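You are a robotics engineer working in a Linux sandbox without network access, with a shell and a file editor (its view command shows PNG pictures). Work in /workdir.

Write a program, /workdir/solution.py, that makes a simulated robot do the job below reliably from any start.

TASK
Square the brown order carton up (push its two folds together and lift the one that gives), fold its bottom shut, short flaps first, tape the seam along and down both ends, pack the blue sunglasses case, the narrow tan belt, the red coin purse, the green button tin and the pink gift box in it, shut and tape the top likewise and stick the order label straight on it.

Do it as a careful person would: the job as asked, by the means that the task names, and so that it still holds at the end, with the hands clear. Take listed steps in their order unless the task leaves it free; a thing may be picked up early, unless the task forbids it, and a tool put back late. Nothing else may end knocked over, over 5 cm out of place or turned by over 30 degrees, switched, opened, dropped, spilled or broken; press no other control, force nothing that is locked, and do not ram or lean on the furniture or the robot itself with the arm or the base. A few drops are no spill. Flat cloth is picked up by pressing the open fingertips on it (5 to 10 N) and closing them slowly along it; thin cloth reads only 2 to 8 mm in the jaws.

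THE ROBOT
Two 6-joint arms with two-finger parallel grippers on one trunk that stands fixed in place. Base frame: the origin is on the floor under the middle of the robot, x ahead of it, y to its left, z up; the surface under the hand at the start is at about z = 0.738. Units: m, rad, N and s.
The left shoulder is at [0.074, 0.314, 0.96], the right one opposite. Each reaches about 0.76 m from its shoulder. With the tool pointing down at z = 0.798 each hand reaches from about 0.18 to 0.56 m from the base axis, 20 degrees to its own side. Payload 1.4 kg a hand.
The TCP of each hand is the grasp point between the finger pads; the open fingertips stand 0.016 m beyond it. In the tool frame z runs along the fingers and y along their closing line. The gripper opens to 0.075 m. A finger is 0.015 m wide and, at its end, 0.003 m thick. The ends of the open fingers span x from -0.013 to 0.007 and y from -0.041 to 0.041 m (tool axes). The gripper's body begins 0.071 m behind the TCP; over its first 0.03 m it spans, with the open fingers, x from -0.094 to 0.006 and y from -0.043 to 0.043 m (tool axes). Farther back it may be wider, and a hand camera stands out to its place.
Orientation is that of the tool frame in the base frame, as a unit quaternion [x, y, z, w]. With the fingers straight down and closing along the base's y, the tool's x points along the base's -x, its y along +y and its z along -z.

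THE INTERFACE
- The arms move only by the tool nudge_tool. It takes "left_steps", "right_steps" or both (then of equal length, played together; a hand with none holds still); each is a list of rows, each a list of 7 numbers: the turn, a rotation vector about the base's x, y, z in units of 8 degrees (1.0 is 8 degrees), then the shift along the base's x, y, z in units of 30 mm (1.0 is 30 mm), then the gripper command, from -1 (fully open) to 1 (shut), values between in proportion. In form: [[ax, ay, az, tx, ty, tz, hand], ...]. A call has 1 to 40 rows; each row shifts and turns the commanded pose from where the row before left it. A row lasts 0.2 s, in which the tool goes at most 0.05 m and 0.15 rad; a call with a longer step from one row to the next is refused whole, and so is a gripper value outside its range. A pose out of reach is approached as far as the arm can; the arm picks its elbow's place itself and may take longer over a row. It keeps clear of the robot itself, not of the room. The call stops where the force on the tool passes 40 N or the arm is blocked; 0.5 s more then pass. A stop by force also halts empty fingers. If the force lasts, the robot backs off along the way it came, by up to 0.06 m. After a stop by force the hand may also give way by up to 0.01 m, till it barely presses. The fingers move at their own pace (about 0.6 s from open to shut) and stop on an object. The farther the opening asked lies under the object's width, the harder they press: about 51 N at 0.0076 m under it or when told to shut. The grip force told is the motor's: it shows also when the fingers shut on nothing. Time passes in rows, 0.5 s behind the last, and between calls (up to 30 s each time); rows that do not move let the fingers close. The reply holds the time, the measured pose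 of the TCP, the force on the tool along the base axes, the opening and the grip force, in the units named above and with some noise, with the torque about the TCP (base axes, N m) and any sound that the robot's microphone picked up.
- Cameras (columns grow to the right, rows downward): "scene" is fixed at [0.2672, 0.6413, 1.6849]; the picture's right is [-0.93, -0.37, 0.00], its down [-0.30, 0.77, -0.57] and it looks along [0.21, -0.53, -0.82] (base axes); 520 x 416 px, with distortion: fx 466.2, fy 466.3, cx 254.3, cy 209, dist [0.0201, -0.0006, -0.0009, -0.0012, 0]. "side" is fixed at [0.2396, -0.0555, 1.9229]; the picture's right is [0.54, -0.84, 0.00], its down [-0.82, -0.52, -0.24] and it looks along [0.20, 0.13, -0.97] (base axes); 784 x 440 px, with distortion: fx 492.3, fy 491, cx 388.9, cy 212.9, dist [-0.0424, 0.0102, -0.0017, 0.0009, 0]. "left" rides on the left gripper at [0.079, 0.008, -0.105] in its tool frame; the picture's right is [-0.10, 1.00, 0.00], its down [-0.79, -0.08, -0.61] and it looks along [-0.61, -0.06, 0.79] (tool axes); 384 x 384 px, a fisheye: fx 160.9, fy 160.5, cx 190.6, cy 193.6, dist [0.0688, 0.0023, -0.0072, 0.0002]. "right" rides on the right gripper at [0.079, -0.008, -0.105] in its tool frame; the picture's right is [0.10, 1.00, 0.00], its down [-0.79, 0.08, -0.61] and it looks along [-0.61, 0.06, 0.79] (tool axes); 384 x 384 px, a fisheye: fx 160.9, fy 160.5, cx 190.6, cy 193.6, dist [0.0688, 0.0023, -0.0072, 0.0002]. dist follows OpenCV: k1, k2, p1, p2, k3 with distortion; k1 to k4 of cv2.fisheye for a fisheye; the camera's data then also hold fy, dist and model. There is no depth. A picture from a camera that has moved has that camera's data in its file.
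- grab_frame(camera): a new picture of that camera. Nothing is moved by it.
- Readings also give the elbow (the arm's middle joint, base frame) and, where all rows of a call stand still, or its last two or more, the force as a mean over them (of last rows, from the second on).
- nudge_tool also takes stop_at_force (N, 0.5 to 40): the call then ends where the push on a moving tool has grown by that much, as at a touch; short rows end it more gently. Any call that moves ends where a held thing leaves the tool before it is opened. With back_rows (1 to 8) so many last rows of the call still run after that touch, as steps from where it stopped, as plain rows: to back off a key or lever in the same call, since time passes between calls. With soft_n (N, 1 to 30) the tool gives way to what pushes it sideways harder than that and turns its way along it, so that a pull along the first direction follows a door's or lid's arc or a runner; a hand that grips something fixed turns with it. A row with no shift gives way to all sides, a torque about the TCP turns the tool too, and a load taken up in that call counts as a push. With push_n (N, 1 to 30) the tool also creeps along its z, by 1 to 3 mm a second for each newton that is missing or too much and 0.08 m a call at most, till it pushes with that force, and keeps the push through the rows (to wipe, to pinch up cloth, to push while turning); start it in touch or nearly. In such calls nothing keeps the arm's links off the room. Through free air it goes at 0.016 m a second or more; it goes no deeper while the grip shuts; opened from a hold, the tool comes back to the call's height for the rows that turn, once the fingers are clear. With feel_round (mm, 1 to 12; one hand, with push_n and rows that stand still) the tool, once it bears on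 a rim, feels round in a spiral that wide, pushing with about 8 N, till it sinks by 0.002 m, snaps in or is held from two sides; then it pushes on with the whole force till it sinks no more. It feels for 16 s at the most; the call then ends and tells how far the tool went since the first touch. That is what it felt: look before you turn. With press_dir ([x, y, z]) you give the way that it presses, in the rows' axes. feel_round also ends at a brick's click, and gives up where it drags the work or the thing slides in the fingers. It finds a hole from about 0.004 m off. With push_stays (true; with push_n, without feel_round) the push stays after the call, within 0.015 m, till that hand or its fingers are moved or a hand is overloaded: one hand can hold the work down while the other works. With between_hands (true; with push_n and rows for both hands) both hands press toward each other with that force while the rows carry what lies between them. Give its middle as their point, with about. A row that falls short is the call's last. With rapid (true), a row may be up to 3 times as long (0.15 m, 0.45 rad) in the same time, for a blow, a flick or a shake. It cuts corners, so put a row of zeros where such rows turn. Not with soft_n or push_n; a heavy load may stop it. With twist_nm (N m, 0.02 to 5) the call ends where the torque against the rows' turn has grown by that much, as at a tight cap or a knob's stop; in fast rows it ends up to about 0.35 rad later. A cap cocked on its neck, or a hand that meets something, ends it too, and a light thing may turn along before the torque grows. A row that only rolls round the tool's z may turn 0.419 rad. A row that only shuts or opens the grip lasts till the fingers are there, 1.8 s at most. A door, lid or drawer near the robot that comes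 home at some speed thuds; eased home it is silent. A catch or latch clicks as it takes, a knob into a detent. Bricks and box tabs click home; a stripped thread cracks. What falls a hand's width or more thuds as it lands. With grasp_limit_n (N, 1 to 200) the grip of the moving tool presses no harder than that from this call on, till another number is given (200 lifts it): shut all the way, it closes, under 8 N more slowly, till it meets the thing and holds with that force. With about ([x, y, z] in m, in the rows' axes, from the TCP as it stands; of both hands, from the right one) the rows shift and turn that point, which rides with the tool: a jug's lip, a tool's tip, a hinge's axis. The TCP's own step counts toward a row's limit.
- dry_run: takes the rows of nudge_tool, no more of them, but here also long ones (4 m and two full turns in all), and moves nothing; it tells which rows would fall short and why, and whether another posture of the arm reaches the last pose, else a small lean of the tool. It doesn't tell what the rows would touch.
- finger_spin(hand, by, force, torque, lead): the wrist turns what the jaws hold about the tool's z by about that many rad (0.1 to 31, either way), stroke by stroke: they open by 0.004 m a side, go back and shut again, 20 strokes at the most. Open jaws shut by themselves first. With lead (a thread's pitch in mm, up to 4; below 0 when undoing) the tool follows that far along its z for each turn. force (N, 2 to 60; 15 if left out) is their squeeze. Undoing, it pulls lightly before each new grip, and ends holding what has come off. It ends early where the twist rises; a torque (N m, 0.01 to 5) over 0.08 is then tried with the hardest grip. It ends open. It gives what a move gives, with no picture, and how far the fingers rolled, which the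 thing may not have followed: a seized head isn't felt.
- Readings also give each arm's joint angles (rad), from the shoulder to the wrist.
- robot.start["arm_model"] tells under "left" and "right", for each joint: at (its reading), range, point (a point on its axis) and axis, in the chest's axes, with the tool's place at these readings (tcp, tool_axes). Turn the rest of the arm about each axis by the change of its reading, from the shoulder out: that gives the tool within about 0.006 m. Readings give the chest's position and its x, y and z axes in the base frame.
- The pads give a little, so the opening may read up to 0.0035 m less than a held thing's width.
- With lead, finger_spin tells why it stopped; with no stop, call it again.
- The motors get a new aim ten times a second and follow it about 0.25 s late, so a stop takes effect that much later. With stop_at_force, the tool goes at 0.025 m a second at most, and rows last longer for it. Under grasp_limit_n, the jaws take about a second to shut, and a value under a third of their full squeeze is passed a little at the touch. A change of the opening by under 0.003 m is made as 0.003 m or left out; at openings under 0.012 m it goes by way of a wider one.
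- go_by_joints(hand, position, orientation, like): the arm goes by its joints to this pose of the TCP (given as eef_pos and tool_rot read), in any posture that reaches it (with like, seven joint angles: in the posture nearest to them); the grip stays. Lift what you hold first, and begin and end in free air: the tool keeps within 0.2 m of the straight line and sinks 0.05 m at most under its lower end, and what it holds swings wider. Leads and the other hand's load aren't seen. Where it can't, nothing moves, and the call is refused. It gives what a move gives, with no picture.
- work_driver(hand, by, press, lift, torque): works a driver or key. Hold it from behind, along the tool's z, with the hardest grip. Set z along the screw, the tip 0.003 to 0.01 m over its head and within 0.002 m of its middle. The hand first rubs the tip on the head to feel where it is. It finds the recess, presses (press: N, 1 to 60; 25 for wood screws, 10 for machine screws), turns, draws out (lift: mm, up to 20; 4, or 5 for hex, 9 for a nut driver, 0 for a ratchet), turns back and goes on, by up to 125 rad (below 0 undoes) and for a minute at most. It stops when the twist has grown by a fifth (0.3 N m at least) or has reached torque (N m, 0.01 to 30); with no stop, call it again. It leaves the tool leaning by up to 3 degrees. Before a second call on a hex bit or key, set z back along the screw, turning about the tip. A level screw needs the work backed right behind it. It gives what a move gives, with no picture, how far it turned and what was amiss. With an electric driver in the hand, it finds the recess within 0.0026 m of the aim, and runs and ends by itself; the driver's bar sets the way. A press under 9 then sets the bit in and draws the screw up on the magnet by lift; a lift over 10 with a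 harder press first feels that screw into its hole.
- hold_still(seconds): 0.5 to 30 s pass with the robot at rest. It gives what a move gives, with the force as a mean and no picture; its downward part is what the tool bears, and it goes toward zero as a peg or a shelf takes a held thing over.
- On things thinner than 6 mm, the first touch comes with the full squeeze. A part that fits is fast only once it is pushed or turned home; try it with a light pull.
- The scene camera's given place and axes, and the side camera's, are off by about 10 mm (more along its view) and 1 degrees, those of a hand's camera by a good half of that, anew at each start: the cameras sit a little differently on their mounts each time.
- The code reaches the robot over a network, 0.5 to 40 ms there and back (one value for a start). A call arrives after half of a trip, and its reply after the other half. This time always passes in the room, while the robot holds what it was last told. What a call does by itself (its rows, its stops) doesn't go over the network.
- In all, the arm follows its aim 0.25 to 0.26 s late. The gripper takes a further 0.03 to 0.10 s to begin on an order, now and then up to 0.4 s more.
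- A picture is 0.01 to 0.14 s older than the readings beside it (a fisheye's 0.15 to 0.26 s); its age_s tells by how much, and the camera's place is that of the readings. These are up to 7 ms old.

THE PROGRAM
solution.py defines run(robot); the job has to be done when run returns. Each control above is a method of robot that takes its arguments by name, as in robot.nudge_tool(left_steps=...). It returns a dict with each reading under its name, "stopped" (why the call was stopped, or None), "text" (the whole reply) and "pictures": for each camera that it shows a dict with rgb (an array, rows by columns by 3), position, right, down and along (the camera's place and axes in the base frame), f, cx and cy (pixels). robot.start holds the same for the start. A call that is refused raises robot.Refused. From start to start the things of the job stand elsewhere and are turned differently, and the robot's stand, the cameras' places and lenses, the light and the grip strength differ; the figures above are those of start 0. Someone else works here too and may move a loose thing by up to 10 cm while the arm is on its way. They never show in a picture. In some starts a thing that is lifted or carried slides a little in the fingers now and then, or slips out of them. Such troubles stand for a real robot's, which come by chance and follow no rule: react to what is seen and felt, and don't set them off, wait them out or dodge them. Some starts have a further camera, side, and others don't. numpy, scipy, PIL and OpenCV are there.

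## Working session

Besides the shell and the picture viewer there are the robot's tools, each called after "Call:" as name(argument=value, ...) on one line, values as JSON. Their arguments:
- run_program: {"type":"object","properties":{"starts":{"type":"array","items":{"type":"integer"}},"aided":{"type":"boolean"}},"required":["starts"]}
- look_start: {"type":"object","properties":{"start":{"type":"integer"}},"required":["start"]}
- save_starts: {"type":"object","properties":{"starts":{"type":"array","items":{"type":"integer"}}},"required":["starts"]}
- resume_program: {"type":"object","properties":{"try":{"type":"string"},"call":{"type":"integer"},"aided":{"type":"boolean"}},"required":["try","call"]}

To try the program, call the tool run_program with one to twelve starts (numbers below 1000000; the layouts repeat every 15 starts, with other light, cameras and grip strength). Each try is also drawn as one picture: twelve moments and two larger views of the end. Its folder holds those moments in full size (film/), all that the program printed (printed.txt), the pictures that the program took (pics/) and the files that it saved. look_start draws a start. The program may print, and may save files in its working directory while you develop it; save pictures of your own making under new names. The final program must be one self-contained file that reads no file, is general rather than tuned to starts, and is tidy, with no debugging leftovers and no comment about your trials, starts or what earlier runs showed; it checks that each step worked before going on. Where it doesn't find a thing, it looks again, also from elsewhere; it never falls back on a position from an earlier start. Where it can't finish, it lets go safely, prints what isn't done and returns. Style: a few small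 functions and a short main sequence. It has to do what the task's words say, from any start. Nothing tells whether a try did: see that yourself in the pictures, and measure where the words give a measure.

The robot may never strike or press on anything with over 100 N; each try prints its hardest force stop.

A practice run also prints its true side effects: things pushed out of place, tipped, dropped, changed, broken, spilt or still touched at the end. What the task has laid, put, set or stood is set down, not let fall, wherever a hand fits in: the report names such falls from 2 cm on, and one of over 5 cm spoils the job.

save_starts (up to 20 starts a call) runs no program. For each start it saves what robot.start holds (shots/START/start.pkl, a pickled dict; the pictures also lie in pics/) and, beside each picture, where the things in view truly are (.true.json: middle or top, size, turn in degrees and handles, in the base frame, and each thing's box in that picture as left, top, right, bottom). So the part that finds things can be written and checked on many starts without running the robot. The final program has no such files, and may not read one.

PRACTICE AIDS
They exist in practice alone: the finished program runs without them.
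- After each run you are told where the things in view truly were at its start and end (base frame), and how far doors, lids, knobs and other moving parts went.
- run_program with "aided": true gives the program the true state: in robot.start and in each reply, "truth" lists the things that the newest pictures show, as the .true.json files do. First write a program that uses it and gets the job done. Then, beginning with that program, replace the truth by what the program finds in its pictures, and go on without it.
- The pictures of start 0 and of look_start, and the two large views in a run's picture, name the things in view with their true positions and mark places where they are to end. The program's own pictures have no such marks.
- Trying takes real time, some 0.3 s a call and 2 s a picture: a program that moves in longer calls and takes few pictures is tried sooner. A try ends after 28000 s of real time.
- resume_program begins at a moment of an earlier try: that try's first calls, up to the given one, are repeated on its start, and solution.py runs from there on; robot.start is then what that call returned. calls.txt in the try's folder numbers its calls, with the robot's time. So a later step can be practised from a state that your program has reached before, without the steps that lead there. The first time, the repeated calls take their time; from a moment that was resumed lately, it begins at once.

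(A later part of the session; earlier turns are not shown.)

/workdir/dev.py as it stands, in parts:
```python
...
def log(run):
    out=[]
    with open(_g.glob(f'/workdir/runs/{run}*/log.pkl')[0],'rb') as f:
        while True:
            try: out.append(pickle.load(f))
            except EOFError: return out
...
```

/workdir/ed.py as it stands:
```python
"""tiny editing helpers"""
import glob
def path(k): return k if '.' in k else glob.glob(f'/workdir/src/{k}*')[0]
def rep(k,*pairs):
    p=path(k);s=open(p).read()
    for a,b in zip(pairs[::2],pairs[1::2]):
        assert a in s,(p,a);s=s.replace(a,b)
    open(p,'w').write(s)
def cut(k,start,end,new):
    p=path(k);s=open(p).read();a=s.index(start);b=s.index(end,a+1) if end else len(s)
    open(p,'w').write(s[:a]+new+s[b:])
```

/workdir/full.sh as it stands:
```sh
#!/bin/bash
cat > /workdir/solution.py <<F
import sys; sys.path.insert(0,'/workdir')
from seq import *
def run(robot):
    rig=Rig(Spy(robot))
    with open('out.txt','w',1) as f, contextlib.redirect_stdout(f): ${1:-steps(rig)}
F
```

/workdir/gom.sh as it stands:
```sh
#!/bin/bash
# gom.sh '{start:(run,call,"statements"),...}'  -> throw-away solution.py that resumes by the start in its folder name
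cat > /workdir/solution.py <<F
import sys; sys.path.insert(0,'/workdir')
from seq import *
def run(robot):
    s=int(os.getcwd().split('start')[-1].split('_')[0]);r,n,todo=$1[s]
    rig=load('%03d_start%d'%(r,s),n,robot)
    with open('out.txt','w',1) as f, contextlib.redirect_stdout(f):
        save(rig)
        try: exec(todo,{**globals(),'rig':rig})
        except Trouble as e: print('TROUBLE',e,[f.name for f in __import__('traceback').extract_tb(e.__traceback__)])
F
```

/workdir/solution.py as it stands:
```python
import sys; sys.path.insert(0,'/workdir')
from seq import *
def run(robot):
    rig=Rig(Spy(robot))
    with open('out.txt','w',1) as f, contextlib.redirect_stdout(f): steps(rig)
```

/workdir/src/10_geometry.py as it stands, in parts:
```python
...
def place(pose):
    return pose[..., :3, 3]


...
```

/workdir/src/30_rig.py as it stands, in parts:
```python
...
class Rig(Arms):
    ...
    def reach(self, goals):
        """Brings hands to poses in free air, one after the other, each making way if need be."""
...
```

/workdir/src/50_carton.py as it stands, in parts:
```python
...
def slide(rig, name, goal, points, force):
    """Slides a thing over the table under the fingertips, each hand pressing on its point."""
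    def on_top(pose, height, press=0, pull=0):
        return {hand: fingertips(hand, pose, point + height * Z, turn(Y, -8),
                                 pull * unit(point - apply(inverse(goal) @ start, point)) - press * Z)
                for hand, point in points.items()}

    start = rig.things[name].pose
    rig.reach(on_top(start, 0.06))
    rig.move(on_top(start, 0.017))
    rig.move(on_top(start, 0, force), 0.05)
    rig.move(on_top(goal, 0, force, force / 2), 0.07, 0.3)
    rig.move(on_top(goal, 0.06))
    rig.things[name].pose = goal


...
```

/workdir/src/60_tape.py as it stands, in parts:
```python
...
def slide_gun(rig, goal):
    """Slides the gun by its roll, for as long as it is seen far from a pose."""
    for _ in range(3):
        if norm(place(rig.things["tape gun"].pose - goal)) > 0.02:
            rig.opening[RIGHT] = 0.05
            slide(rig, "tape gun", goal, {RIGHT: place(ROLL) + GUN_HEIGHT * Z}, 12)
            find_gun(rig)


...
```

```bash
cd /workdir && ./gom.sh '{69:(93,223,"rig.patience=2;steps(rig,5,6)")}'
```

```text
(no output)
```

Call:
resume_program(try="093_start69", call=223, aided=true)

```text
start 69: the program ran to its end; ended at 479 s after 92 calls; force stops 0; side effects: none; picture: runs/094_start69/film.png
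truly, at the start (base frame, m): brown order carton middle [0.331, 0.14, 0.737], turned -58.0 degrees; blue sunglasses case middle [0.528, 0.497, 0.756], turned -95.0 degrees; brown order carton inside top [0.293, 0.117, 0.823], turned -58.0 degrees; narrow tan belt middle [0.616, 0.535, 0.753], turned -98.0 degrees; red coin purse middle [0.437, 0.47, 0.751], turned -93.0 degrees; green button tin middle [0.602, 0.436, 0.75], turned -78.0 degrees; pink gift box middle [0.45, 0.564, 0.754], turned -104.0 degrees; order label middle [0.267, -0.483, 0.81], turned -81.0 degrees; brown order carton back bottom flap middle [0.342, -0.053, 0.746], turned to 0.0 degrees (shut 90.0, open 0.0); brown order carton front bottom flap middle [0.251, 0.09, 0.737], turned to 0.0 degrees (shut 90.0, open 0.0); brown order carton left bottom flap middle [0.236, 0.122, 0.744], turned to 0.0 degrees (shut 90.0, open 0.0); brown order carton back wall middle [0.421, -0.003, 0.746], turned to 178.0 degrees (shut 90.0, open 0.0); brown order carton left wall middle [0.312, 0.17, 0.744], turned to 2.0 degrees (shut 90.0, open 0.0); brown order carton back top flap middle [0.501, 0.047, 0.746], turned to 0.0 degrees (shut 90.0, open 0.0); brown order carton front top flap middle [0.41, 0.191, 0.737], turned to 0.0 degrees (shut 90.0, open 0.0); brown order carton left top flap middle [0.388, 0.218, 0.744], turned to 0.0 degrees (shut 90.0, open 0.0)
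truly, at the end (base frame, m): brown order carton middle [0.418, -0.062, 0.871], turned -22.0 degrees; blue sunglasses case middle [0.528, 0.497, 0.756], turned -95.0 degrees; brown order carton inside top [0.45, 0.019, 0.916], turned -22.0 degrees; narrow tan belt middle [0.616, 0.535, 0.753], turned -98.0 degrees; red coin purse middle [0.437, 0.47, 0.751], turned -93.0 degrees; green button tin middle [0.602, 0.436, 0.75], turned -78.0 degrees; pink gift box middle [0.45, 0.564, 0.754], turned -104.0 degrees; order label middle [0.267, -0.483, 0.81], turned -81.0 degrees; brown order carton back bottom flap middle [0.475, 0.066, 0.949], turned to 51.4 degrees (shut 90.0, open 0.0); red tape gun middle [0.329, -0.314, 0.764], turned -5.0 degrees; brown order carton left bottom flap middle [0.379, 0.045, 0.917], turned to 91.8 degrees (shut 90.0, open 0.0); brown order carton left wall middle [0.339, 0.063, 0.871], turned to 87.8 degrees (shut 90.0, open 0.0); brown order carton front bottom flap middle [0.43, -0.029, 0.948], turned to 53.4 degrees (shut 90.0, open 0.0); brown order carton back wall middle [0.488, 0.097, 0.871], turned to 92.2 degrees (shut 90.0, open 0.0); brown order carton front top flap middle [0.418, -0.06, 0.778], turned to 2.2 degrees (shut 90.0, open 0.0); brown order carton right bottom flap middle [0.526, -0.01, 0.917], turned to 92.1 degrees (shut 90.0, open 0.0)
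truly, parts that move: brown order carton back bottom flap turns from 90 (shut) to 0 (open) degrees: 0 at the start, 0 to 87.3 on the way, 51.4 at the end; brown order carton front bottom flap turns from 90 (shut) to 0 (open) degrees: 0 at the start, 0 to 90.3 on the way, 53.4 at the end; brown order carton left bottom flap turns from 90 (shut) to 0 (open) degrees: 0 at the start, 0 to 150.8 on the way, 91.8 at the end; brown order carton back wall turns from 90 (shut) to 0 (open) degrees: 178 at the start, 45 to 178 on the way, 92.2 at the end; brown order carton left wall turns from 90 (shut) to 0 (open) degrees: 2 at the start, 2 to 135 on the way, 87.8 at the end; brown order carton back top flap turns from 90 (shut) to 0 (open) degrees: 0 at the start, -2 to 2.3 on the way, 2.3 at the end; brown order carton front top flap turns from 90 (shut) to 0 (open) degrees: 0 at the start, 0 to 9.3 on the way, 2.2 at the end; brown order carton left top flap turns from 90 (shut) to 0 (open) degrees: 0 at the start, 0 to 0 on the way, 0 at the end
```

```bash
cd /workdir && cut -c1-220 runs/094_start69/out.txt; cat tmp/w.py
```

```text
CK 223 t=379
STEP 5 taping the bottom
  see 229 carton 0.70  [0.441 0.019] 160 skew 2 moved 1 err [0 2 0] [0.  0.  1.5]
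  see 235 tape gun 0.77  [ 0.315 -0.318] -4  moved 4 err [-5 -2  0] [0.  0.  0.6]
  see 246 tape gun 0.73  [ 0.316 -0.317] -4  moved 69 err [-4 -2  0] [0.  0.  0.4]
  see 257 tape gun 0.75  [ 0.316 -0.316] -5  moved 69 err [-4 -1  0] [0. 0. 0.]
  see 268 tape gun 0.73  [ 0.316 -0.317] -5  moved 69 err [-4 -2  0] [ 0.   0.  -0.3]
  WHY goal right room 0.31  ['body #51 -27'] all -27 | from right room 0.62  [] all 123
TROUBLE 268 the right hand finds no free way ['use_gun', 'take_gun', 'lift_gun', 'take', 'reach', '_go2', 'go']
268   state L[ 2 -1  2] R[0 0 0] | bbf=51 fbf=53 ftf=2 lbf=91 lw=87 rbf=92 [0.418, -0.062, 0.871] -22.0 90 
Trying again: the right hand finds no free way.
  see 275 carton 0.69  [0.441 0.019] 159 skew 1 moved 1 err [-1  2  0] [0.  0.  0.4]
  see 281 tape gun 0.80  [ 0.314 -0.317] -5  moved 2 err [-6 -1  0] [ 0.  0. -0.]
  see 292 tape gun 0.72  [ 0.316 -0.316] -5  moved 68 err [-4 -1  0] [ 0.   0.  -0.2]
  see 303 tape gun 0.74  [ 0.316 -0.317] -4  moved 67 err [-4 -2  0] [0.  0.  0.1]
  see 314 tape gun 0.70  [ 0.316 -0.317] -4  moved 68 err [-4 -2  0] [0.  0.  0.7]
  WHY goal right room 0.31  ['body #51 -27'] all -27 | from right room 0.65  [] all 120
TROUBLE 314 the right hand finds no free way ['use_gun', 'take_gun', 'lift_gun', 'take', 'reach', '_go2', 'go']
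314   state L[1 0 1] R[2 0 1] | bbf=51 fbf=53 ftf=2 lbf=91 lw=87 rbf=92 [0.418, -0.062, 0.871] -22.0 90 
GAVE UP 
from dev import *
mm=lambda v:(A(v)*1000).round().astype(int)
for e in log(sys.argv[1]):
    if int(sys.argv[2])<=e['n']<=int(sys.argv[3]): print(e['n'],*['%s cmd%s F%s'%(mm(place(e['felt'][h]@FINGERTIP)),mm(place(e['pose'][h]@FINGERTIP)),np.round(e['r'][h+'_wrist_force'])) for h in HANDS],e['truth'].get('left wall',{}).get('now'),e['truth'].get('brown order carton',{}).get('centre'))
```

```bash
cd /workdir && ./py tmp/w.py 094 235 247; ls runs/094_start69/film; ./py - <<'E'
from dev import *
for e in log('094'):
    if 235<=e['n']<=243: print(e['n'],e['r']['time'],e['truth'].get('red tape gun'))
E
```

```text
236 [ 388  147 1057] cmd[ 389  148 1059] F[2. 0. 3.] [ 356 -309  856] cmd[ 356 -309  854] F[-1.  0.  0.] 87.8 [0.418, -0.062, 0.871]
237 [ 388  147 1057] cmd[ 389  148 1059] F[1. 0. 2.] [ 358 -308  814] cmd[ 356 -309  811] F[ 0. -1.  0.] 87.8 [0.418, -0.062, 0.871]
238 [ 388  147 1057] cmd[ 389  148 1059] F[ 1. -1.  2.] [ 354 -309  791] cmd[ 351 -309  789] F[0. 0. 1.] 87.8 [0.418, -0.062, 0.871]
239 [ 388  147 1057] cmd[ 389  148 1059] F[ 2. -0.  1.] [ 454 -310  793] cmd[ 450 -310  791] F[-2. -1.  0.] 87.8 [0.418, -0.062, 0.871]
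240 [ 388  147 1057] cmd[ 389  148 1059] F[2. 0. 1.] [ 428 -310  854] cmd[ 426 -309  854] F[ 1.  0. -1.] 87.8 [0.418, -0.062, 0.871]
241 [ 388  147 1057] cmd[ 389  148 1059] F[ 1. -0.  1.] [ 370 -404  917] cmd[ 366 -402  916] F[-2.  0.  0.] 87.8 [0.418, -0.062, 0.871]
244 [ 388  147 1057] cmd[ 389  148 1059] F[ 2. -0.  1.] [ 366 -303  911] cmd[ 364 -303  911] F[0. 0. 1.] 87.8 [0.418, -0.062, 0.871]
247 [ 388  147 1057] cmd[ 389  148 1059] F[2. 0. 1.] [ 357 -309  854] cmd[ 356 -309  854] F[ 2. -0.  0.] 87.8 [0.418, -0.062, 0.871]
00_0s.png
01_27s.png
02_67s.png
03_91s.png
04_115s.png
05_137s.png
06_191s.png
07_233s.png
08_300s.png
09_372s.png
10_428s.png
11_479s.png
236 392.3 {'name': 'red tape gun', 'centre': [0.329, -0.314, 0.764], 'size': [0.307, 0.125, 0.058], 'yaw': -5.0, 'tilt': 0, 'foot_top_z': [0.735, 0.793], 'handles': [[0.234, -0.323, 0.764]]}
237 393.2 {'name': 'red tape gun', 'centre': [0.329, -0.314, 0.764], 'size': [0.307, 0.125, 0.058], 'yaw': -5.0, 'tilt': 0, 'foot_top_z': [0.735, 0.793], 'handles': [[0.234, -0.323, 0.764]]}
238 394.4 {'name': 'red tape gun', 'centre': [0.329, -0.314, 0.764], 'size': [0.307, 0.125, 0.058], 'yaw': -5.0, 'tilt': 0, 'foot_top_z': [0.735, 0.793], 'handles': [[0.234, -0.323, 0.764]]}
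239 396.3 {'name': 'red tape gun', 'centre': [0.329, -0.314, 0.764], 'size': [0.307, 0.125, 0.058], 'yaw': -5.0, 'tilt': 0, 'foot_top_z': [0.735, 0.793], 'handles': [[0.234, -0.323, 0.764]]}
240 397.5 {'name': 'red tape gun', 'centre': [0.329, -0.314, 0.764], 'size': [0.307, 0.125, 0.058], 'yaw': -5.0, 'tilt': 0, 'foot_top_z': [0.735, 0.793], 'handles': [[0.234, -0.323, 0.764]]}
241 399.1 {'name': 'red tape gun', 'centre': [0.329, -0.314, 0.764], 'size': [0.307, 0.125, 0.058], 'yaw': -5.0, 'tilt': 0, 'foot_top_z': [0.735, 0.793], 'handles': [[0.234, -0.323, 0.764]]}
```

View /workdir/runs/094_start69/v/fit0246.png

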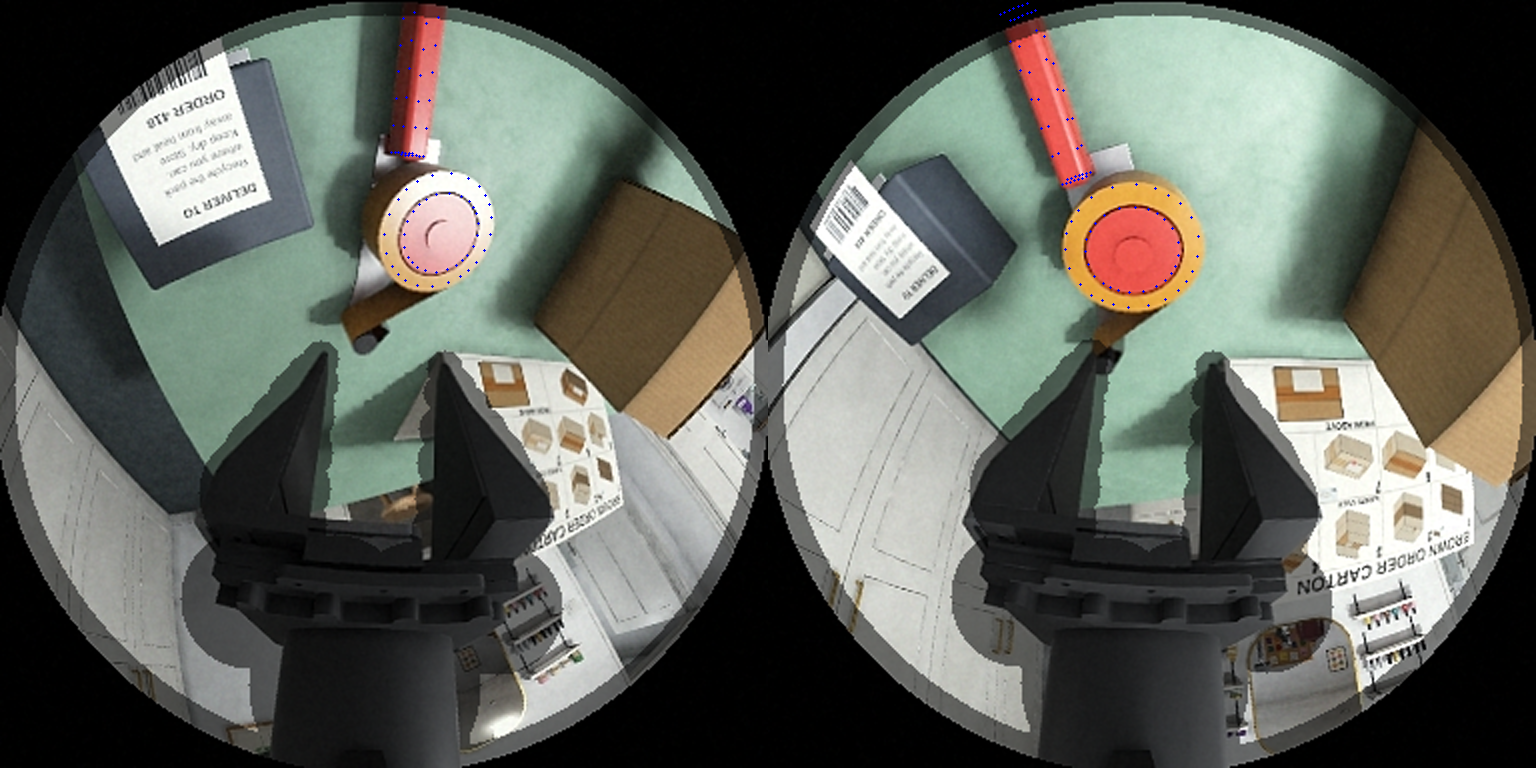

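```bash
cd /workdir && ./py - <<'E'
from ed import *
rep('60','{RIGHT: place(ROLL) + GUN_HEIGHT * Z}','{RIGHT: place(ROLL) + 0.014 * Z}')
rep('50','rig.reach(on_top(start, 0.06))','rig.reach(on_top(start, 0.07))','on_top(start, 0.017)','on_top(start, 0.025)','on_top(goal, 0.06)','on_top(goal, 0.07)')
E
```

```text
(no output)
```

Call:
resume_program(try="093_start69", call=223, aided=true)

```text
start 69: the program ran to its end; ended at 608 s after 138 calls; force stops 0; side effects: none; picture: runs/095_start69/film.png
truly, at the start (base frame, m): brown order carton middle [0.331, 0.14, 0.737], turned -58.0 degrees; blue sunglasses case middle [0.528, 0.497, 0.756], turned -95.0 degrees; brown order carton inside top [0.293, 0.117, 0.823], turned -58.0 degrees; narrow tan belt middle [0.616, 0.535, 0.753], turned -98.0 degrees; red coin purse middle [0.437, 0.47, 0.751], turned -93.0 degrees; green button tin middle [0.602, 0.436, 0.75], turned -78.0 degrees; pink gift box middle [0.45, 0.564, 0.754], turned -104.0 degrees; order label middle [0.267, -0.483, 0.81], turned -81.0 degrees; brown order carton back bottom flap middle [0.342, -0.053, 0.746], turned to 0.0 degrees (shut 90.0, open 0.0); brown order carton front bottom flap middle [0.251, 0.09, 0.737], turned to 0.0 degrees (shut 90.0, open 0.0); brown order carton left bottom flap middle [0.236, 0.122, 0.744], turned to 0.0 degrees (shut 90.0, open 0.0); brown order carton back wall middle [0.421, -0.003, 0.746], turned to 178.0 degrees (shut 90.0, open 0.0); brown order carton left wall middle [0.312, 0.17, 0.744], turned to 2.0 degrees (shut 90.0, open 0.0); brown order carton back top flap middle [0.501, 0.047, 0.746], turned to 0.0 degrees (shut 90.0, open 0.0); brown order carton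 front top flap middle [0.41, 0.191, 0.737], turned to 0.0 degrees (shut 90.0, open 0.0); brown order carton left top flap middle [0.388, 0.218, 0.744], turned to 0.0 degrees (shut 90.0, open 0.0)
truly, at the end (base frame, m): brown order carton middle [0.366, 0.016, 0.871], turned -89.0 degrees; blue sunglasses case middle [0.528, 0.497, 0.756], turned -95.0 degrees; brown order carton inside top [0.453, 0.017, 0.916], turned -89.0 degrees; narrow tan belt middle [0.616, 0.535, 0.753], turned -98.0 degrees; red coin purse middle [0.437, 0.47, 0.751], turned -93.0 degrees; green button tin middle [0.602, 0.436, 0.75], turned -78.0 degrees; pink gift box middle [0.45, 0.564, 0.754], turned -104.0 degrees; order label middle [0.267, -0.483, 0.81], turned -81.0 degrees; brown order carton left wall middle [0.452, 0.136, 0.871], turned to 87.8 degrees (shut 90.0, open 0.0); brown order carton right wall middle [0.454, -0.108, 0.871], turned to 87.8 degrees (shut 90.0, open 0.0); brown order carton left bottom flap middle [0.451, 0.093, 0.917], turned to 91.7 degrees (shut 90.0, open 0.0); brown order carton right bottom flap middle [0.455, -0.065, 0.917], turned to 92.0 degrees (shut 90.0, open 0.0); brown order carton left top flap middle [0.452, 0.136, 0.781], turned to 0.0 degrees (shut 90.0, open 0.0); brown order carton right top flap middle [0.454, -0.108, 0.781], turned to -0.0 degrees (shut 90.0, open 0.0); brown order carton front bottom flap middle [0.41, 0.017, 0.922], turned to 90.2 degrees (shut 90.0, open 0.0); brown order carton back bottom flap middle [0.497, 0.011, 0.922], turned to 90.3 degrees (shut 90.0, open 0.0)
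truly, parts that move: brown order carton back bottom flap turns from 90 (shut) to 0 (open) degrees: 0 at the start, 0 to 90.3 on the way, 90.3 at the end; brown order carton front bottom flap turns from 90 (shut) to 0 (open) degrees: 0 at the start, 0 to 90.3 on the way, 90.2 at the end; brown order carton left bottom flap turns from 90 (shut) to 0 (open) degrees: 0 at the start, 0 to 91.8 on the way, 91.7 at the end; brown order carton back wall turns from 90 (shut) to 0 (open) degrees: 178 at the start, 92.2 to 178 on the way, 92.2 at the end; brown order carton left wall turns from 90 (shut) to 0 (open) degrees: 2 at the start, 2 to 87.8 on the way, 87.8 at the end; brown order carton back top flap turns from 90 (shut) to 0 (open) degrees: 0 at the start, 0 to 2.3 on the way, 2.3 at the end; brown order carton front top flap turns from 90 (shut) to 0 (open) degrees: 0 at the start, 0 to 2.2 on the way, 0.4 at the end; brown order carton left top flap turns from 90 (shut) to 0 (open) degrees: 0 at the start, 0 to 0 on the way, 0 at the end
```

```bash
cd /workdir && cut -c1-220 runs/095_start69/out.txt; ./py tmp/w.py 095 235 241
```

```text
CK 223 t=379
STEP 5 taping the bottom
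  see 229 carton 0.69  [0.44  0.019] 160 skew 1 moved 2 err [-1  2  0] [0.  0.  1.8]
  see 235 tape gun 0.80  [ 0.314 -0.318] -4  moved 5 err [-6 -3  0] [0.  0.  0.1]
  see 246 tape gun 0.83  [ 0.382 -0.32 ] -4  moved 3 err [-5 -2  0] [0.  0.  0.6]
  [0.76]  [0.77]  see 249 tape gun 0.81  [ 0.382 -0.32 ] -4  moved 0 err [-5 -2  0] [0.  0.  0.6]
  see 262 tape gun 0.85  [ 0.376 -0.303] -54  moved 3 err [-5  4  0] [ 0.   0.  -1.5]
  [0.98]  [0.98]  see 265 tape gun 0.87  [ 0.376 -0.305] -53  moved 2 err [-5  2  0] [ 0.   0.  -0.6]
  [0.70]  see 273 tape 0.70  [ 0.6   -0.032] 160  moved 8 
  [0.54]  [0.55]  see 273 carton 0.66  [0.44  0.019] 160 skew 1 moved 0 err [-1  2  0] [0.  0.  1.8]
  # 280 ['heard: rip']
  # 284 ['heard: rip']
  # 285 ['heard: rip, rip']
  # 288 ['heard: rip, rip']
  # 289 ['heard: rip']
  # 292 ['heard: rip']
  # 293 ['heard: rip']
  # 296 ['heard: rip']
  # 297 ['heard: rip, snap, rip']
  # 299 ['heard: snap']
305 DONE use_gun L[-2  1  1] R[ 0  0 -1] | bbf=90 fbf=90 lbf=91 lw=87 rbf=92 [0.417, -0.065, 0.871] -21.0 90 
CK 305 t=524
  see 311 tape gun 0.83  [ 0.372 -0.305] -55  moved 5 err [-5 -1  0] [ 0.   0.  -2.2]
  [0.79]  [0.79]  see 314 tape gun 0.80  [ 0.372 -0.304] -54  moved 1 err [-5  0  0] [ 0.   0.  -1.7]
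  see 327 tape gun 0.82  [ 0.38 -0.32] -4  moved 4 err [-6 -3  0] [0.  0.  0.2]
  see 338 tape gun 0.79  [ 0.326 -0.318] -4  moved 12 err [-4 -2  0] [0.  0.  0.2]
338 DONE return_gun L[-1  0 -1] R[ 0 -1  0] | bbf=90 fbf=90 lbf=91 lw=87 rbf=92 [0.417, -0.065, 0.871] -21.0 90 
CK 338 t=567
  see 344 carton 0.82  [0.442 0.017] 160 skew 2 moved 3 err [2 2 0] [0.  0.  2.1]
  see 355 carton 0.74  [0.441 0.013] 91 skew 1 moved 7 err [0 0 0] [0.  0.  0.7]
355 DONE bring_carton L[-2  0  0] R[-1  0 -1] | bbf=90 fbf=90 lbf=91 lw=87 rbf=92 [0.366, 0.016, 0.871] -89.0 90 
CK 355 t=602
358 DONE look_at L[-1 -1  0] R[-1  0 -1] | bbf=90 fbf=90 lbf=91 lw=87 rbf=92 [0.366, 0.016, 0.871] -89.0 90 
CK 358 t=606
361 DONE look_at L[-2 -1  1] R[0 1 0] | bbf=90 fbf=90 lbf=91 lw=87 rbf=92 [0.366, 0.016, 0.871] -89.0 90 
CK 361 t=608
361 DONE tape_shut L[-2 -1  1] R[0 1 0] | bbf=90 fbf=90 lbf=91 lw=87 rbf=92 [0.366, 0.016, 0.871] -89.0 90 
CK 361 t=608
236 [ 388  148 1057] cmd[ 389  148 1059] F[ 2. -1.  1.] [ 356 -310  850] cmd[ 355 -310  849] F[-2. -0. -1.] 87.8 [0.418, -0.062, 0.871]
237 [ 388  148 1057] cmd[ 389  148 1059] F[ 2. -1.  1.] [ 357 -309  806] cmd[ 355 -310  804] F[-1. -2.  1.] 87.8 [0.418, -0.062, 0.871]
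238 [ 388  148 1057] cmd[ 389  148 1059] F[2. 0. 0.] [ 353 -310  783] cmd[ 350 -310  775] F[-0.  1. 28.] 87.8 [0.418, -0.062, 0.871]
239 [ 388  148 1057] cmd[ 389  148 1059] F[2. 0. 1.] [ 421 -311  783] cmd[ 450 -310  776] F[-8.  1. 20.] 87.8 [0.418, -0.062, 0.871]
240 [ 388  148 1057] cmd[ 389  148 1059] F[2. 0. 1.] [ 427 -311  849] cmd[ 425 -310  849] F[ 0. -0. -1.] 87.8 [0.418, -0.062, 0.871]
241 [ 388  148 1057] cmd[ 389  148 1059] F[ 1. -0.  0.] [ 368 -404  917] cmd[ 365 -403  916] F[ 0. -0. -1.] 87.8 [0.418, -0.062, 0.871]
```

```bash
cd /workdir && ./py - <<'E'
from ed import *
rep('60','{RIGHT: place(ROLL) + 0.014 * Z}','{RIGHT: place(ROLL) + 0.017 * Z}')
E
cat src/[0-9]*.py > solution.py; ./py -c "import solution"
```

```text
(no output)
```

Call:
run_program(starts=[84,88])

```text
start 84: the program ran to its end; ended at 1544 s after 856 calls; force stops 1, the hardest at 44 N; side effects: none; picture: runs/096_start84/film.png
truly, at the start (base frame, m): brown order carton middle [0.376, 0.087, 0.747], turned -58.0 degrees; blue sunglasses case middle [0.573, 0.443, 0.766], turned -95.0 degrees; brown order carton inside top [0.339, 0.063, 0.834], turned -58.0 degrees; narrow tan belt middle [0.661, 0.481, 0.763], turned -98.0 degrees; red coin purse middle [0.483, 0.416, 0.761], turned -93.0 degrees; green button tin middle [0.647, 0.382, 0.761], turned -78.0 degrees; pink gift box middle [0.496, 0.51, 0.764], turned -104.0 degrees; order label middle [0.312, -0.537, 0.82], turned -81.0 degrees; brown order carton front bottom flap middle [0.297, 0.036, 0.747], turned to 0.0 degrees (shut 90.0, open 0.0); brown order carton left bottom flap middle [0.282, 0.068, 0.754], turned to 0.0 degrees (shut 90.0, open 0.0); brown order carton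 back bottom flap middle [0.388, -0.107, 0.757], turned to 0.0 degrees (shut 90.0, open 0.0); brown order carton left wall middle [0.358, 0.116, 0.754], turned to 2.0 degrees (shut 90.0, open 0.0); brown order carton back wall middle [0.467, -0.057, 0.757], turned to 178.0 degrees (shut 90.0, open 0.0); brown order carton left top flap middle [0.434, 0.164, 0.754], turned to 0.0 degrees (shut 90.0, open 0.0); brown order carton front top flap middle [0.456, 0.137, 0.747], turned to 0.0 degrees (shut 90.0, open 0.0); brown order carton back top flap middle [0.546, -0.007, 0.757], turned to 0.0 degrees (shut 90.0, open 0.0)
truly, at the end (base frame, m): brown order carton middle [0.533, 0.159, 0.798], turned -38.0 degrees; blue sunglasses case middle [0.541, 0.12, 0.769], turned -38.0 degrees; brown order carton inside top [0.48, 0.09, 0.753], turned -38.0 degrees; narrow tan belt middle [0.514, 0.023, 0.766], turned -102.0 degrees; red coin purse middle [0.508, 0.097, 0.774], turned 139.0 degrees; green button tin middle [0.514, 0.014, 0.792], turned -28.0 degrees; pink gift box middle [0.453, 0.055, 0.764], turned 156.0 degrees; order label middle [0.312, -0.537, 0.82], turned -81.0 degrees; label feeder middle [0.338, -0.533, 0.783], turned -81.0 degrees; red tape gun middle [0.378, -0.366, 0.774], turned -5.0 degrees; brown order carton left top flap middle [0.414, 0.139, 0.85], turned to 82.3 degrees (shut 90.0, open 0.0); brown order carton left wall middle [0.381, 0.166, 0.798], turned to 91.9 degrees (shut 90.0, open 0.0); brown order carton front top flap middle [0.527, 0.151, 0.89], turned to 13.2 degrees (shut 90.0, open 0.0); cream picking tray middle [0.568, 0.446, 0.751], turned -99.0 degrees; brown order carton left bottom flap middle [0.414, 0.139, 0.751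], turned to 89.7 degrees (shut 90.0, open 0.0)
truly, parts that move: brown order carton front bottom flap turns from 90 (shut) to 0 (open) degrees: 0 at the start, 0 to 90.4 on the way, 90 at the end; brown order carton left bottom flap turns from 90 (shut) to 0 (open) degrees: 0 at the start, 0 to 150.6 on the way, 89.7 at the end; brown order carton back bottom flap turns from 90 (shut) to 0 (open) degrees: 0 at the start, 0 to 90.3 on the way, 90 at the end; brown order carton left wall turns from 90 (shut) to 0 (open) degrees: 2 at the start, 2 to 135 on the way, 91.9 at the end; brown order carton back wall turns from 90 (shut) to 0 (open) degrees: 178 at the start, 45 to 178 on the way, 88.1 at the end; brown order carton left top flap turns from 90 (shut) to 0 (open) degrees: 0 at the start, 0 to 135.3 on the way, 82.3 at the end; brown order carton front top flap turns from 90 (shut) to 0 (open) degrees: 0 at the start, -0.6 to 33.4 on the way, 13.2 at the end; brown order carton back top flap turns from 90 (shut) to 0 (open) degrees: 0 at the start, -1.6 to 16 on the way, 2.4 at the end
Trying again: the carton has not rolled over.
Trying again: the carton has not rolled over.
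Trying again: a move was stopped: stopped in row 6 (left hand): the held thing left the tool; the commanded pose is now the measured one.
Trying again: a flap has not gone down.
Trying again: a move was stopped: stopped in row 1 (left hand): the force on the tool passed its limit at 44 N (the readings are from after the stop); the commanded pose is now the measured one.
Trying again: the right hand finds no free way.
Stopping: a flap has not gone down. Not done: folding the long top flaps, taping the top, taking the label, sticking it on

start 88: the program ran to its end; ended at 712 s after 401 calls; force stops 0; side effects: ord carton left is still touched; picture: runs/096_start88/film.png
truly, at the start (base frame, m): blue sunglasses case middle [0.587, 0.422, 0.766], turned 101.0 degrees; brown order carton inside top [0.482, 0.123, 0.833], turned -92.0 degrees; narrow tan belt middle [0.514, 0.361, 0.763], turned 98.0 degrees; red coin purse middle [0.667, 0.474, 0.761], turned 103.0 degrees; green button tin middle [0.499, 0.459, 0.76], turned 118.0 degrees; pink gift box middle [0.681, 0.38, 0.764], turned 92.0 degrees; order label middle [0.55, -0.449, 0.82], turned -92.0 degrees; brown order carton back bottom flap middle [0.428, -0.045, 0.757], turned to 0.0 degrees (shut 90.0, open 0.0); brown order carton right bottom flap middle [0.431, -0.08, 0.75], turned to -0.0 degrees (shut 90.0, open 0.0); brown order carton left bottom flap middle [0.438, 0.16, 0.754], turned to 0.0 degrees (shut 90.0, open 0.0); brown order carton front bottom flap middle [0.433, 0.125, 0.747], turned to 0.0 degrees (shut 90.0, open 0.0); brown order carton back wall middle [0.522, -0.048, 0.757], turned to 178.0 degrees (shut 90.0, open 0.0); brown order carton right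 wall middle [0.521, -0.083, 0.75], turned to 2.0 degrees (shut 90.0, open 0.0); cream picking tray middle [0.59, 0.423, 0.751], turned 98.0 degrees; brown order carton left wall middle [0.527, 0.157, 0.754], turned to 2.0 degrees (shut 90.0, open 0.0); brown order carton back top flap middle [0.616, -0.05, 0.757], turned to 0.0 degrees (shut 90.0, open 0.0)
truly, at the end (base frame, m): brown order carton middle [0.305, 0.09, 0.874], turned 10.0 degrees; blue sunglasses case middle [0.587, 0.422, 0.766], turned 101.0 degrees; brown order carton inside top [0.278, 0.176, 0.911], turned 10.0 degrees; narrow tan belt middle [0.514, 0.361, 0.763], turned 98.0 degrees; red coin purse middle [0.667, 0.474, 0.761], turned 103.0 degrees; green button tin middle [0.499, 0.459, 0.76], turned 118.0 degrees; pink gift box middle [0.681, 0.38, 0.764], turned 92.0 degrees; order label middle [0.55, -0.449, 0.82], turned -92.0 degrees; brown order carton back wall middle [0.284, 0.262, 0.866], turned to 92.1 degrees (shut 90.0, open 0.0); brown order carton back bottom flap middle [0.276, 0.22, 0.916], turned to 90.1 degrees (shut 90.0, open 0.0); brown order carton right bottom flap middle [0.355, 0.191, 0.936], turned to 91.3 degrees (shut 90.0, open 0.0); brown order carton right wall middle [0.409, 0.196, 0.906], turned to 87.9 degrees (shut 90.0, open 0.0); brown order carton back top flap middle [0.312, 0.261, 0.776], turned to 1.2 degrees (shut 90.0, open 0.0); brown order carton front bottom flap middle [0.283, 0.133, 0.92], turned to 90.2 degrees (shut 90.0, open 0.0); brown order carton left bottom flap middle [0.207, 0.162, 0.889], turned to 93.6 degrees (shut 90.0, open 0.0); brown order carton right top flap middle [0.435, 0.195, 0.819], turned to 1.3 degrees (shut 90.0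, open 0.0)
truly, parts that move: brown order carton back bottom flap turns from 90 (shut) to 0 (open) degrees: 0 at the start, 0 to 90.3 on the way, 90.1 at the end; brown order carton right bottom flap turns from 90 (shut) to 0 (open) degrees: -0 at the start, -0 to 150.8 on the way, 91.3 at the end; brown order carton left bottom flap turns from 90 (shut) to 0 (open) degrees: 0 at the start, 0 to 154.7 on the way, 93.6 at the end; brown order carton front bottom flap turns from 90 (shut) to 0 (open) degrees: 0 at the start, 0 to 90.4 on the way, 90.2 at the end; brown order carton back wall turns from 90 (shut) to 0 (open) degrees: 178 at the start, 45 to 178 on the way, 92.1 at the end; brown order carton right wall turns from 90 (shut) to 0 (open) degrees: 2 at the start, 2 to 135 on the way, 87.9 at the end; brown order carton left wall turns from 90 (shut) to 0 (open) degrees: 2 at the start, 2 to 135 on the way, 87.9 at the end; brown order carton back top flap turns from 90 (shut) to 0 (open) degrees: 0 at the start, 0 to 2.1 on the way, 1.2 at the end
Trying again: the carton has not opened.
Trying again: the carton has not opened.
Trying again: the tape has not caught.
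Trying again: the carton is not to be seen.
Trying again: the carton is not to be seen.
Stopping: the carton is not to be seen. Not done: taping the bottom, turning the carton upright, fetching the tray, packing the sunglasses case, packing the belt, packing the gift box, packing the button tin, packing the coin purse, putting the tray back, folding the short top flaps, folding the long top flaps, taping the top, taking the label, sticking it on
```

View /workdir/runs/096_start84/film.png

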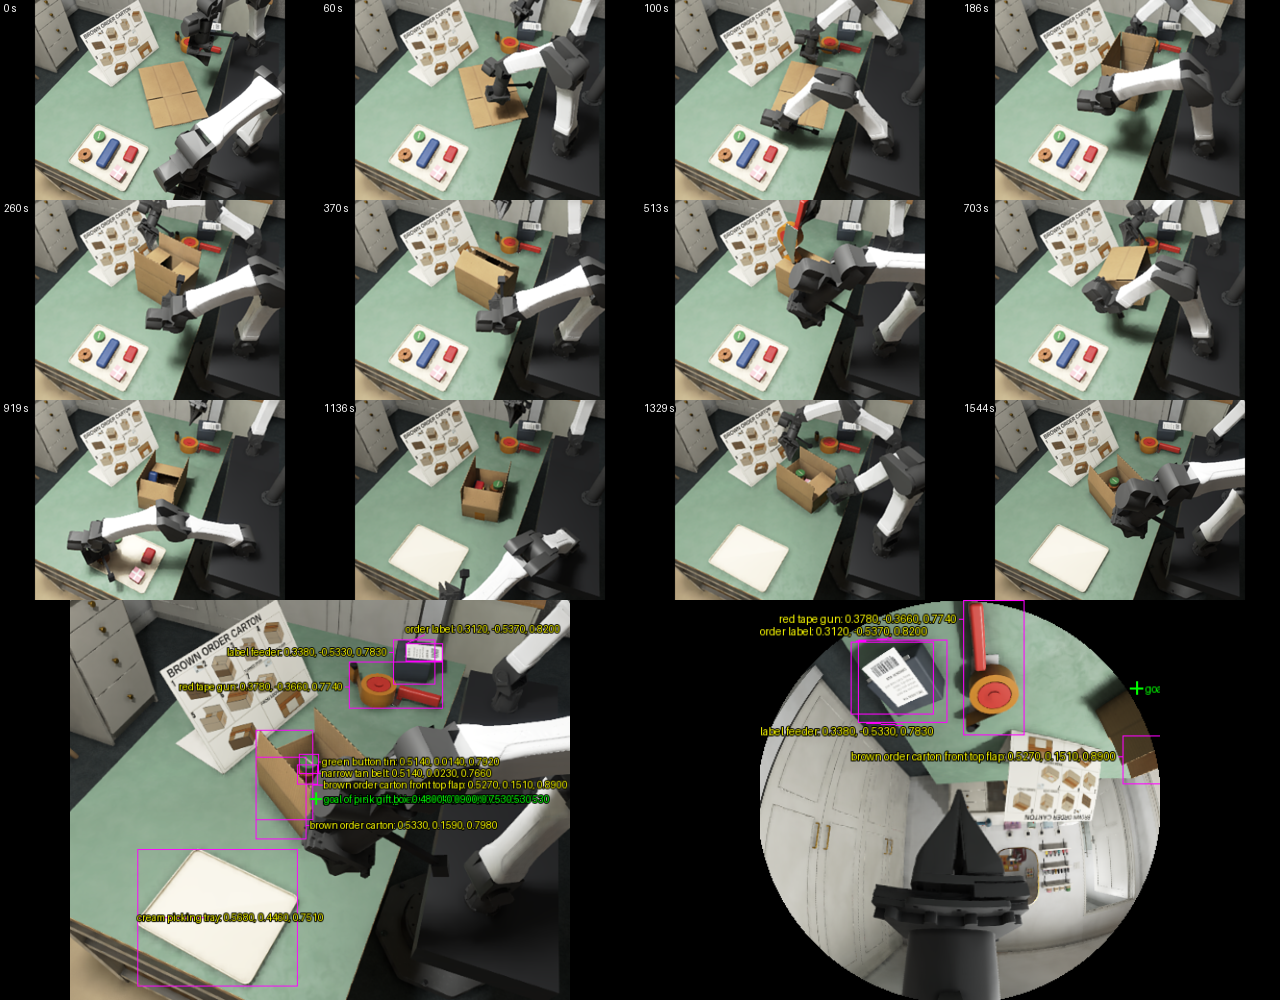

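View /workdir/runs/096_start88/film.png

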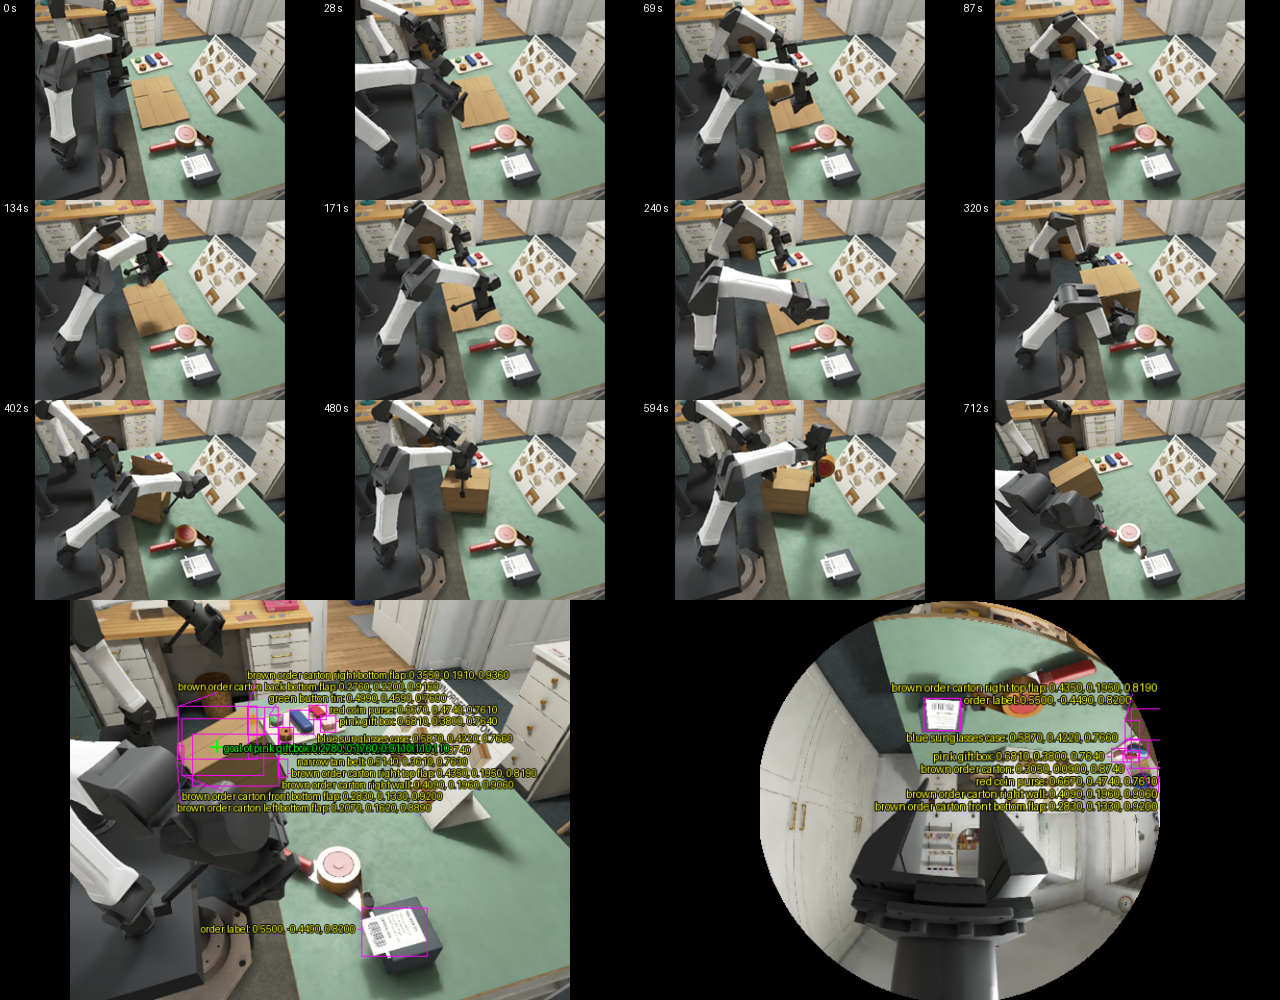

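```bash
cd /workdir && ls runs/096_start88 runs/096_start88/pics | head -150 | tr '\n' ' '; head -50 runs/096_start88/calls.txt | cut -c1-150
```

```text
runs/096_start88: calls.txt film film.png pics printed.txt solution.py  runs/096_start88/pics: 000_left.json 000_left.png 000_right.json 000_right.png 000_scene.json 000_scene.png 000_side.json 000_side.png 003_left.json 003_left.png 004_right.json 004_right.png 008_left.json 008_left.png 009_right.json 009_right.png 012_left.json 012_left.png 013_right.json 013_right.png 017_left.json 017_left.png 018_right.json 018_right.png 021_left.json 021_left.png 022_right.json 022_right.png 026_left.json 026_left.png 027_right.json 027_right.png 030_left.json 030_left.png 031_right.json 031_right.png 035_left.json 035_left.png 036_right.json 036_right.png 040_left.json 040_left.png 044_right.json 044_right.png 055_left.json 055_left.png 059_right.json 059_right.png 090_left.json 090_left.png 094_right.json 094_right.png 097_left.json 097_left.png 100_right.json 100_right.png 111_left.json 111_left.png 114_right.json 114_right.png 143_left.json 143_left.png 146_right.json 146_right.png 149_left.json 149_left.png 152_right.json 152_right.png 180_left.json 180_left.png 184_right.json 184_right.png 187_left.json 187_left.png 190_right.json 190_right.png 207_left.json 207_left.png 211_right.json 211_right.png 214_left.json 214_left.png 217_right.json 217_right.png 229_left.json 229_left.png 232_right.json 232_right.png 235_left.json 235_left.png 238_right.json 238_right.png 247_left.json 247_left.png 250_right.json 250_right.png 259_left.json 259_left.png 262_right.json 262_right.png 295_left.json 295_left.png 298_right.json 298_right.png 301_left.json 301_left.png 304_right.json 304_right.png 313_left.json 313_left.png 316_right.json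 316_right.png 319_right.json 319_right.png 322_right.json 322_right.png 325_right.json 325_right.png 336_right.json 336_right.png 339_right.json 339_right.png 342_right.json 342_right.png 351_left.json 351_left.png 387_left.json 387_left.png 390_right.json 390_right.png 394_left.json 394_left.png 397_right.json 397_right.png 400_left.json 400_left.png 403_right.json 403_right.png 406_left.json 406_left.png 409_right.json 1 3.4 s nudge_tool
2 4.4 s hold_still
3 4.4 s grab_frame
4 4.4 s grab_frame
5 6.9 s nudge_tool
6 7.9 s hold_still
7 7.9 s grab_frame
8 7.9 s grab_frame
9 10.9 s nudge_tool
10 11.9 s hold_still
11 11.9 s grab_frame
12 11.9 s grab_frame
13 14.6 s nudge_tool
14 15.6 s hold_still
15 15.6 s grab_frame
16 15.7 s grab_frame
17 18.0 s nudge_tool
18 19.0 s hold_still
19 19.0 s grab_frame
20 19.0 s grab_frame
21 21.3 s nudge_tool
22 22.3 s hold_still
23 22.3 s grab_frame
24 22.4 s grab_frame
25 25.3 s nudge_tool
26 26.3 s hold_still
27 26.3 s grab_frame
28 26.3 s grab_frame
29 28.4 s nudge_tool
30 29.4 s hold_still
31 29.5 s grab_frame
32 29.5 s grab_frame
33 50.3 s nudge_tool
34 51.3 s hold_still
35 51.3 s grab_frame
36 55.0 s nudge_tool
37 56.0 s hold_still
38 56.0 s grab_frame
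39 59.8 s nudge_tool
40 63.7 s nudge_tool
41 64.7 s nudge_tool
42 66.1 s nudge_tool
43 67.8 s nudge_tool
44 68.9 s nudge_tool
45 71.6 s nudge_tool
46 72.6 s hold_still
47 72.6 s grab_frame
48 75.2 s nudge_tool
49 76.2 s hold_still
50 76.3 s grab_frame
```

```bash
cd /workdir && ./full.sh
```

```text
(no output)
```

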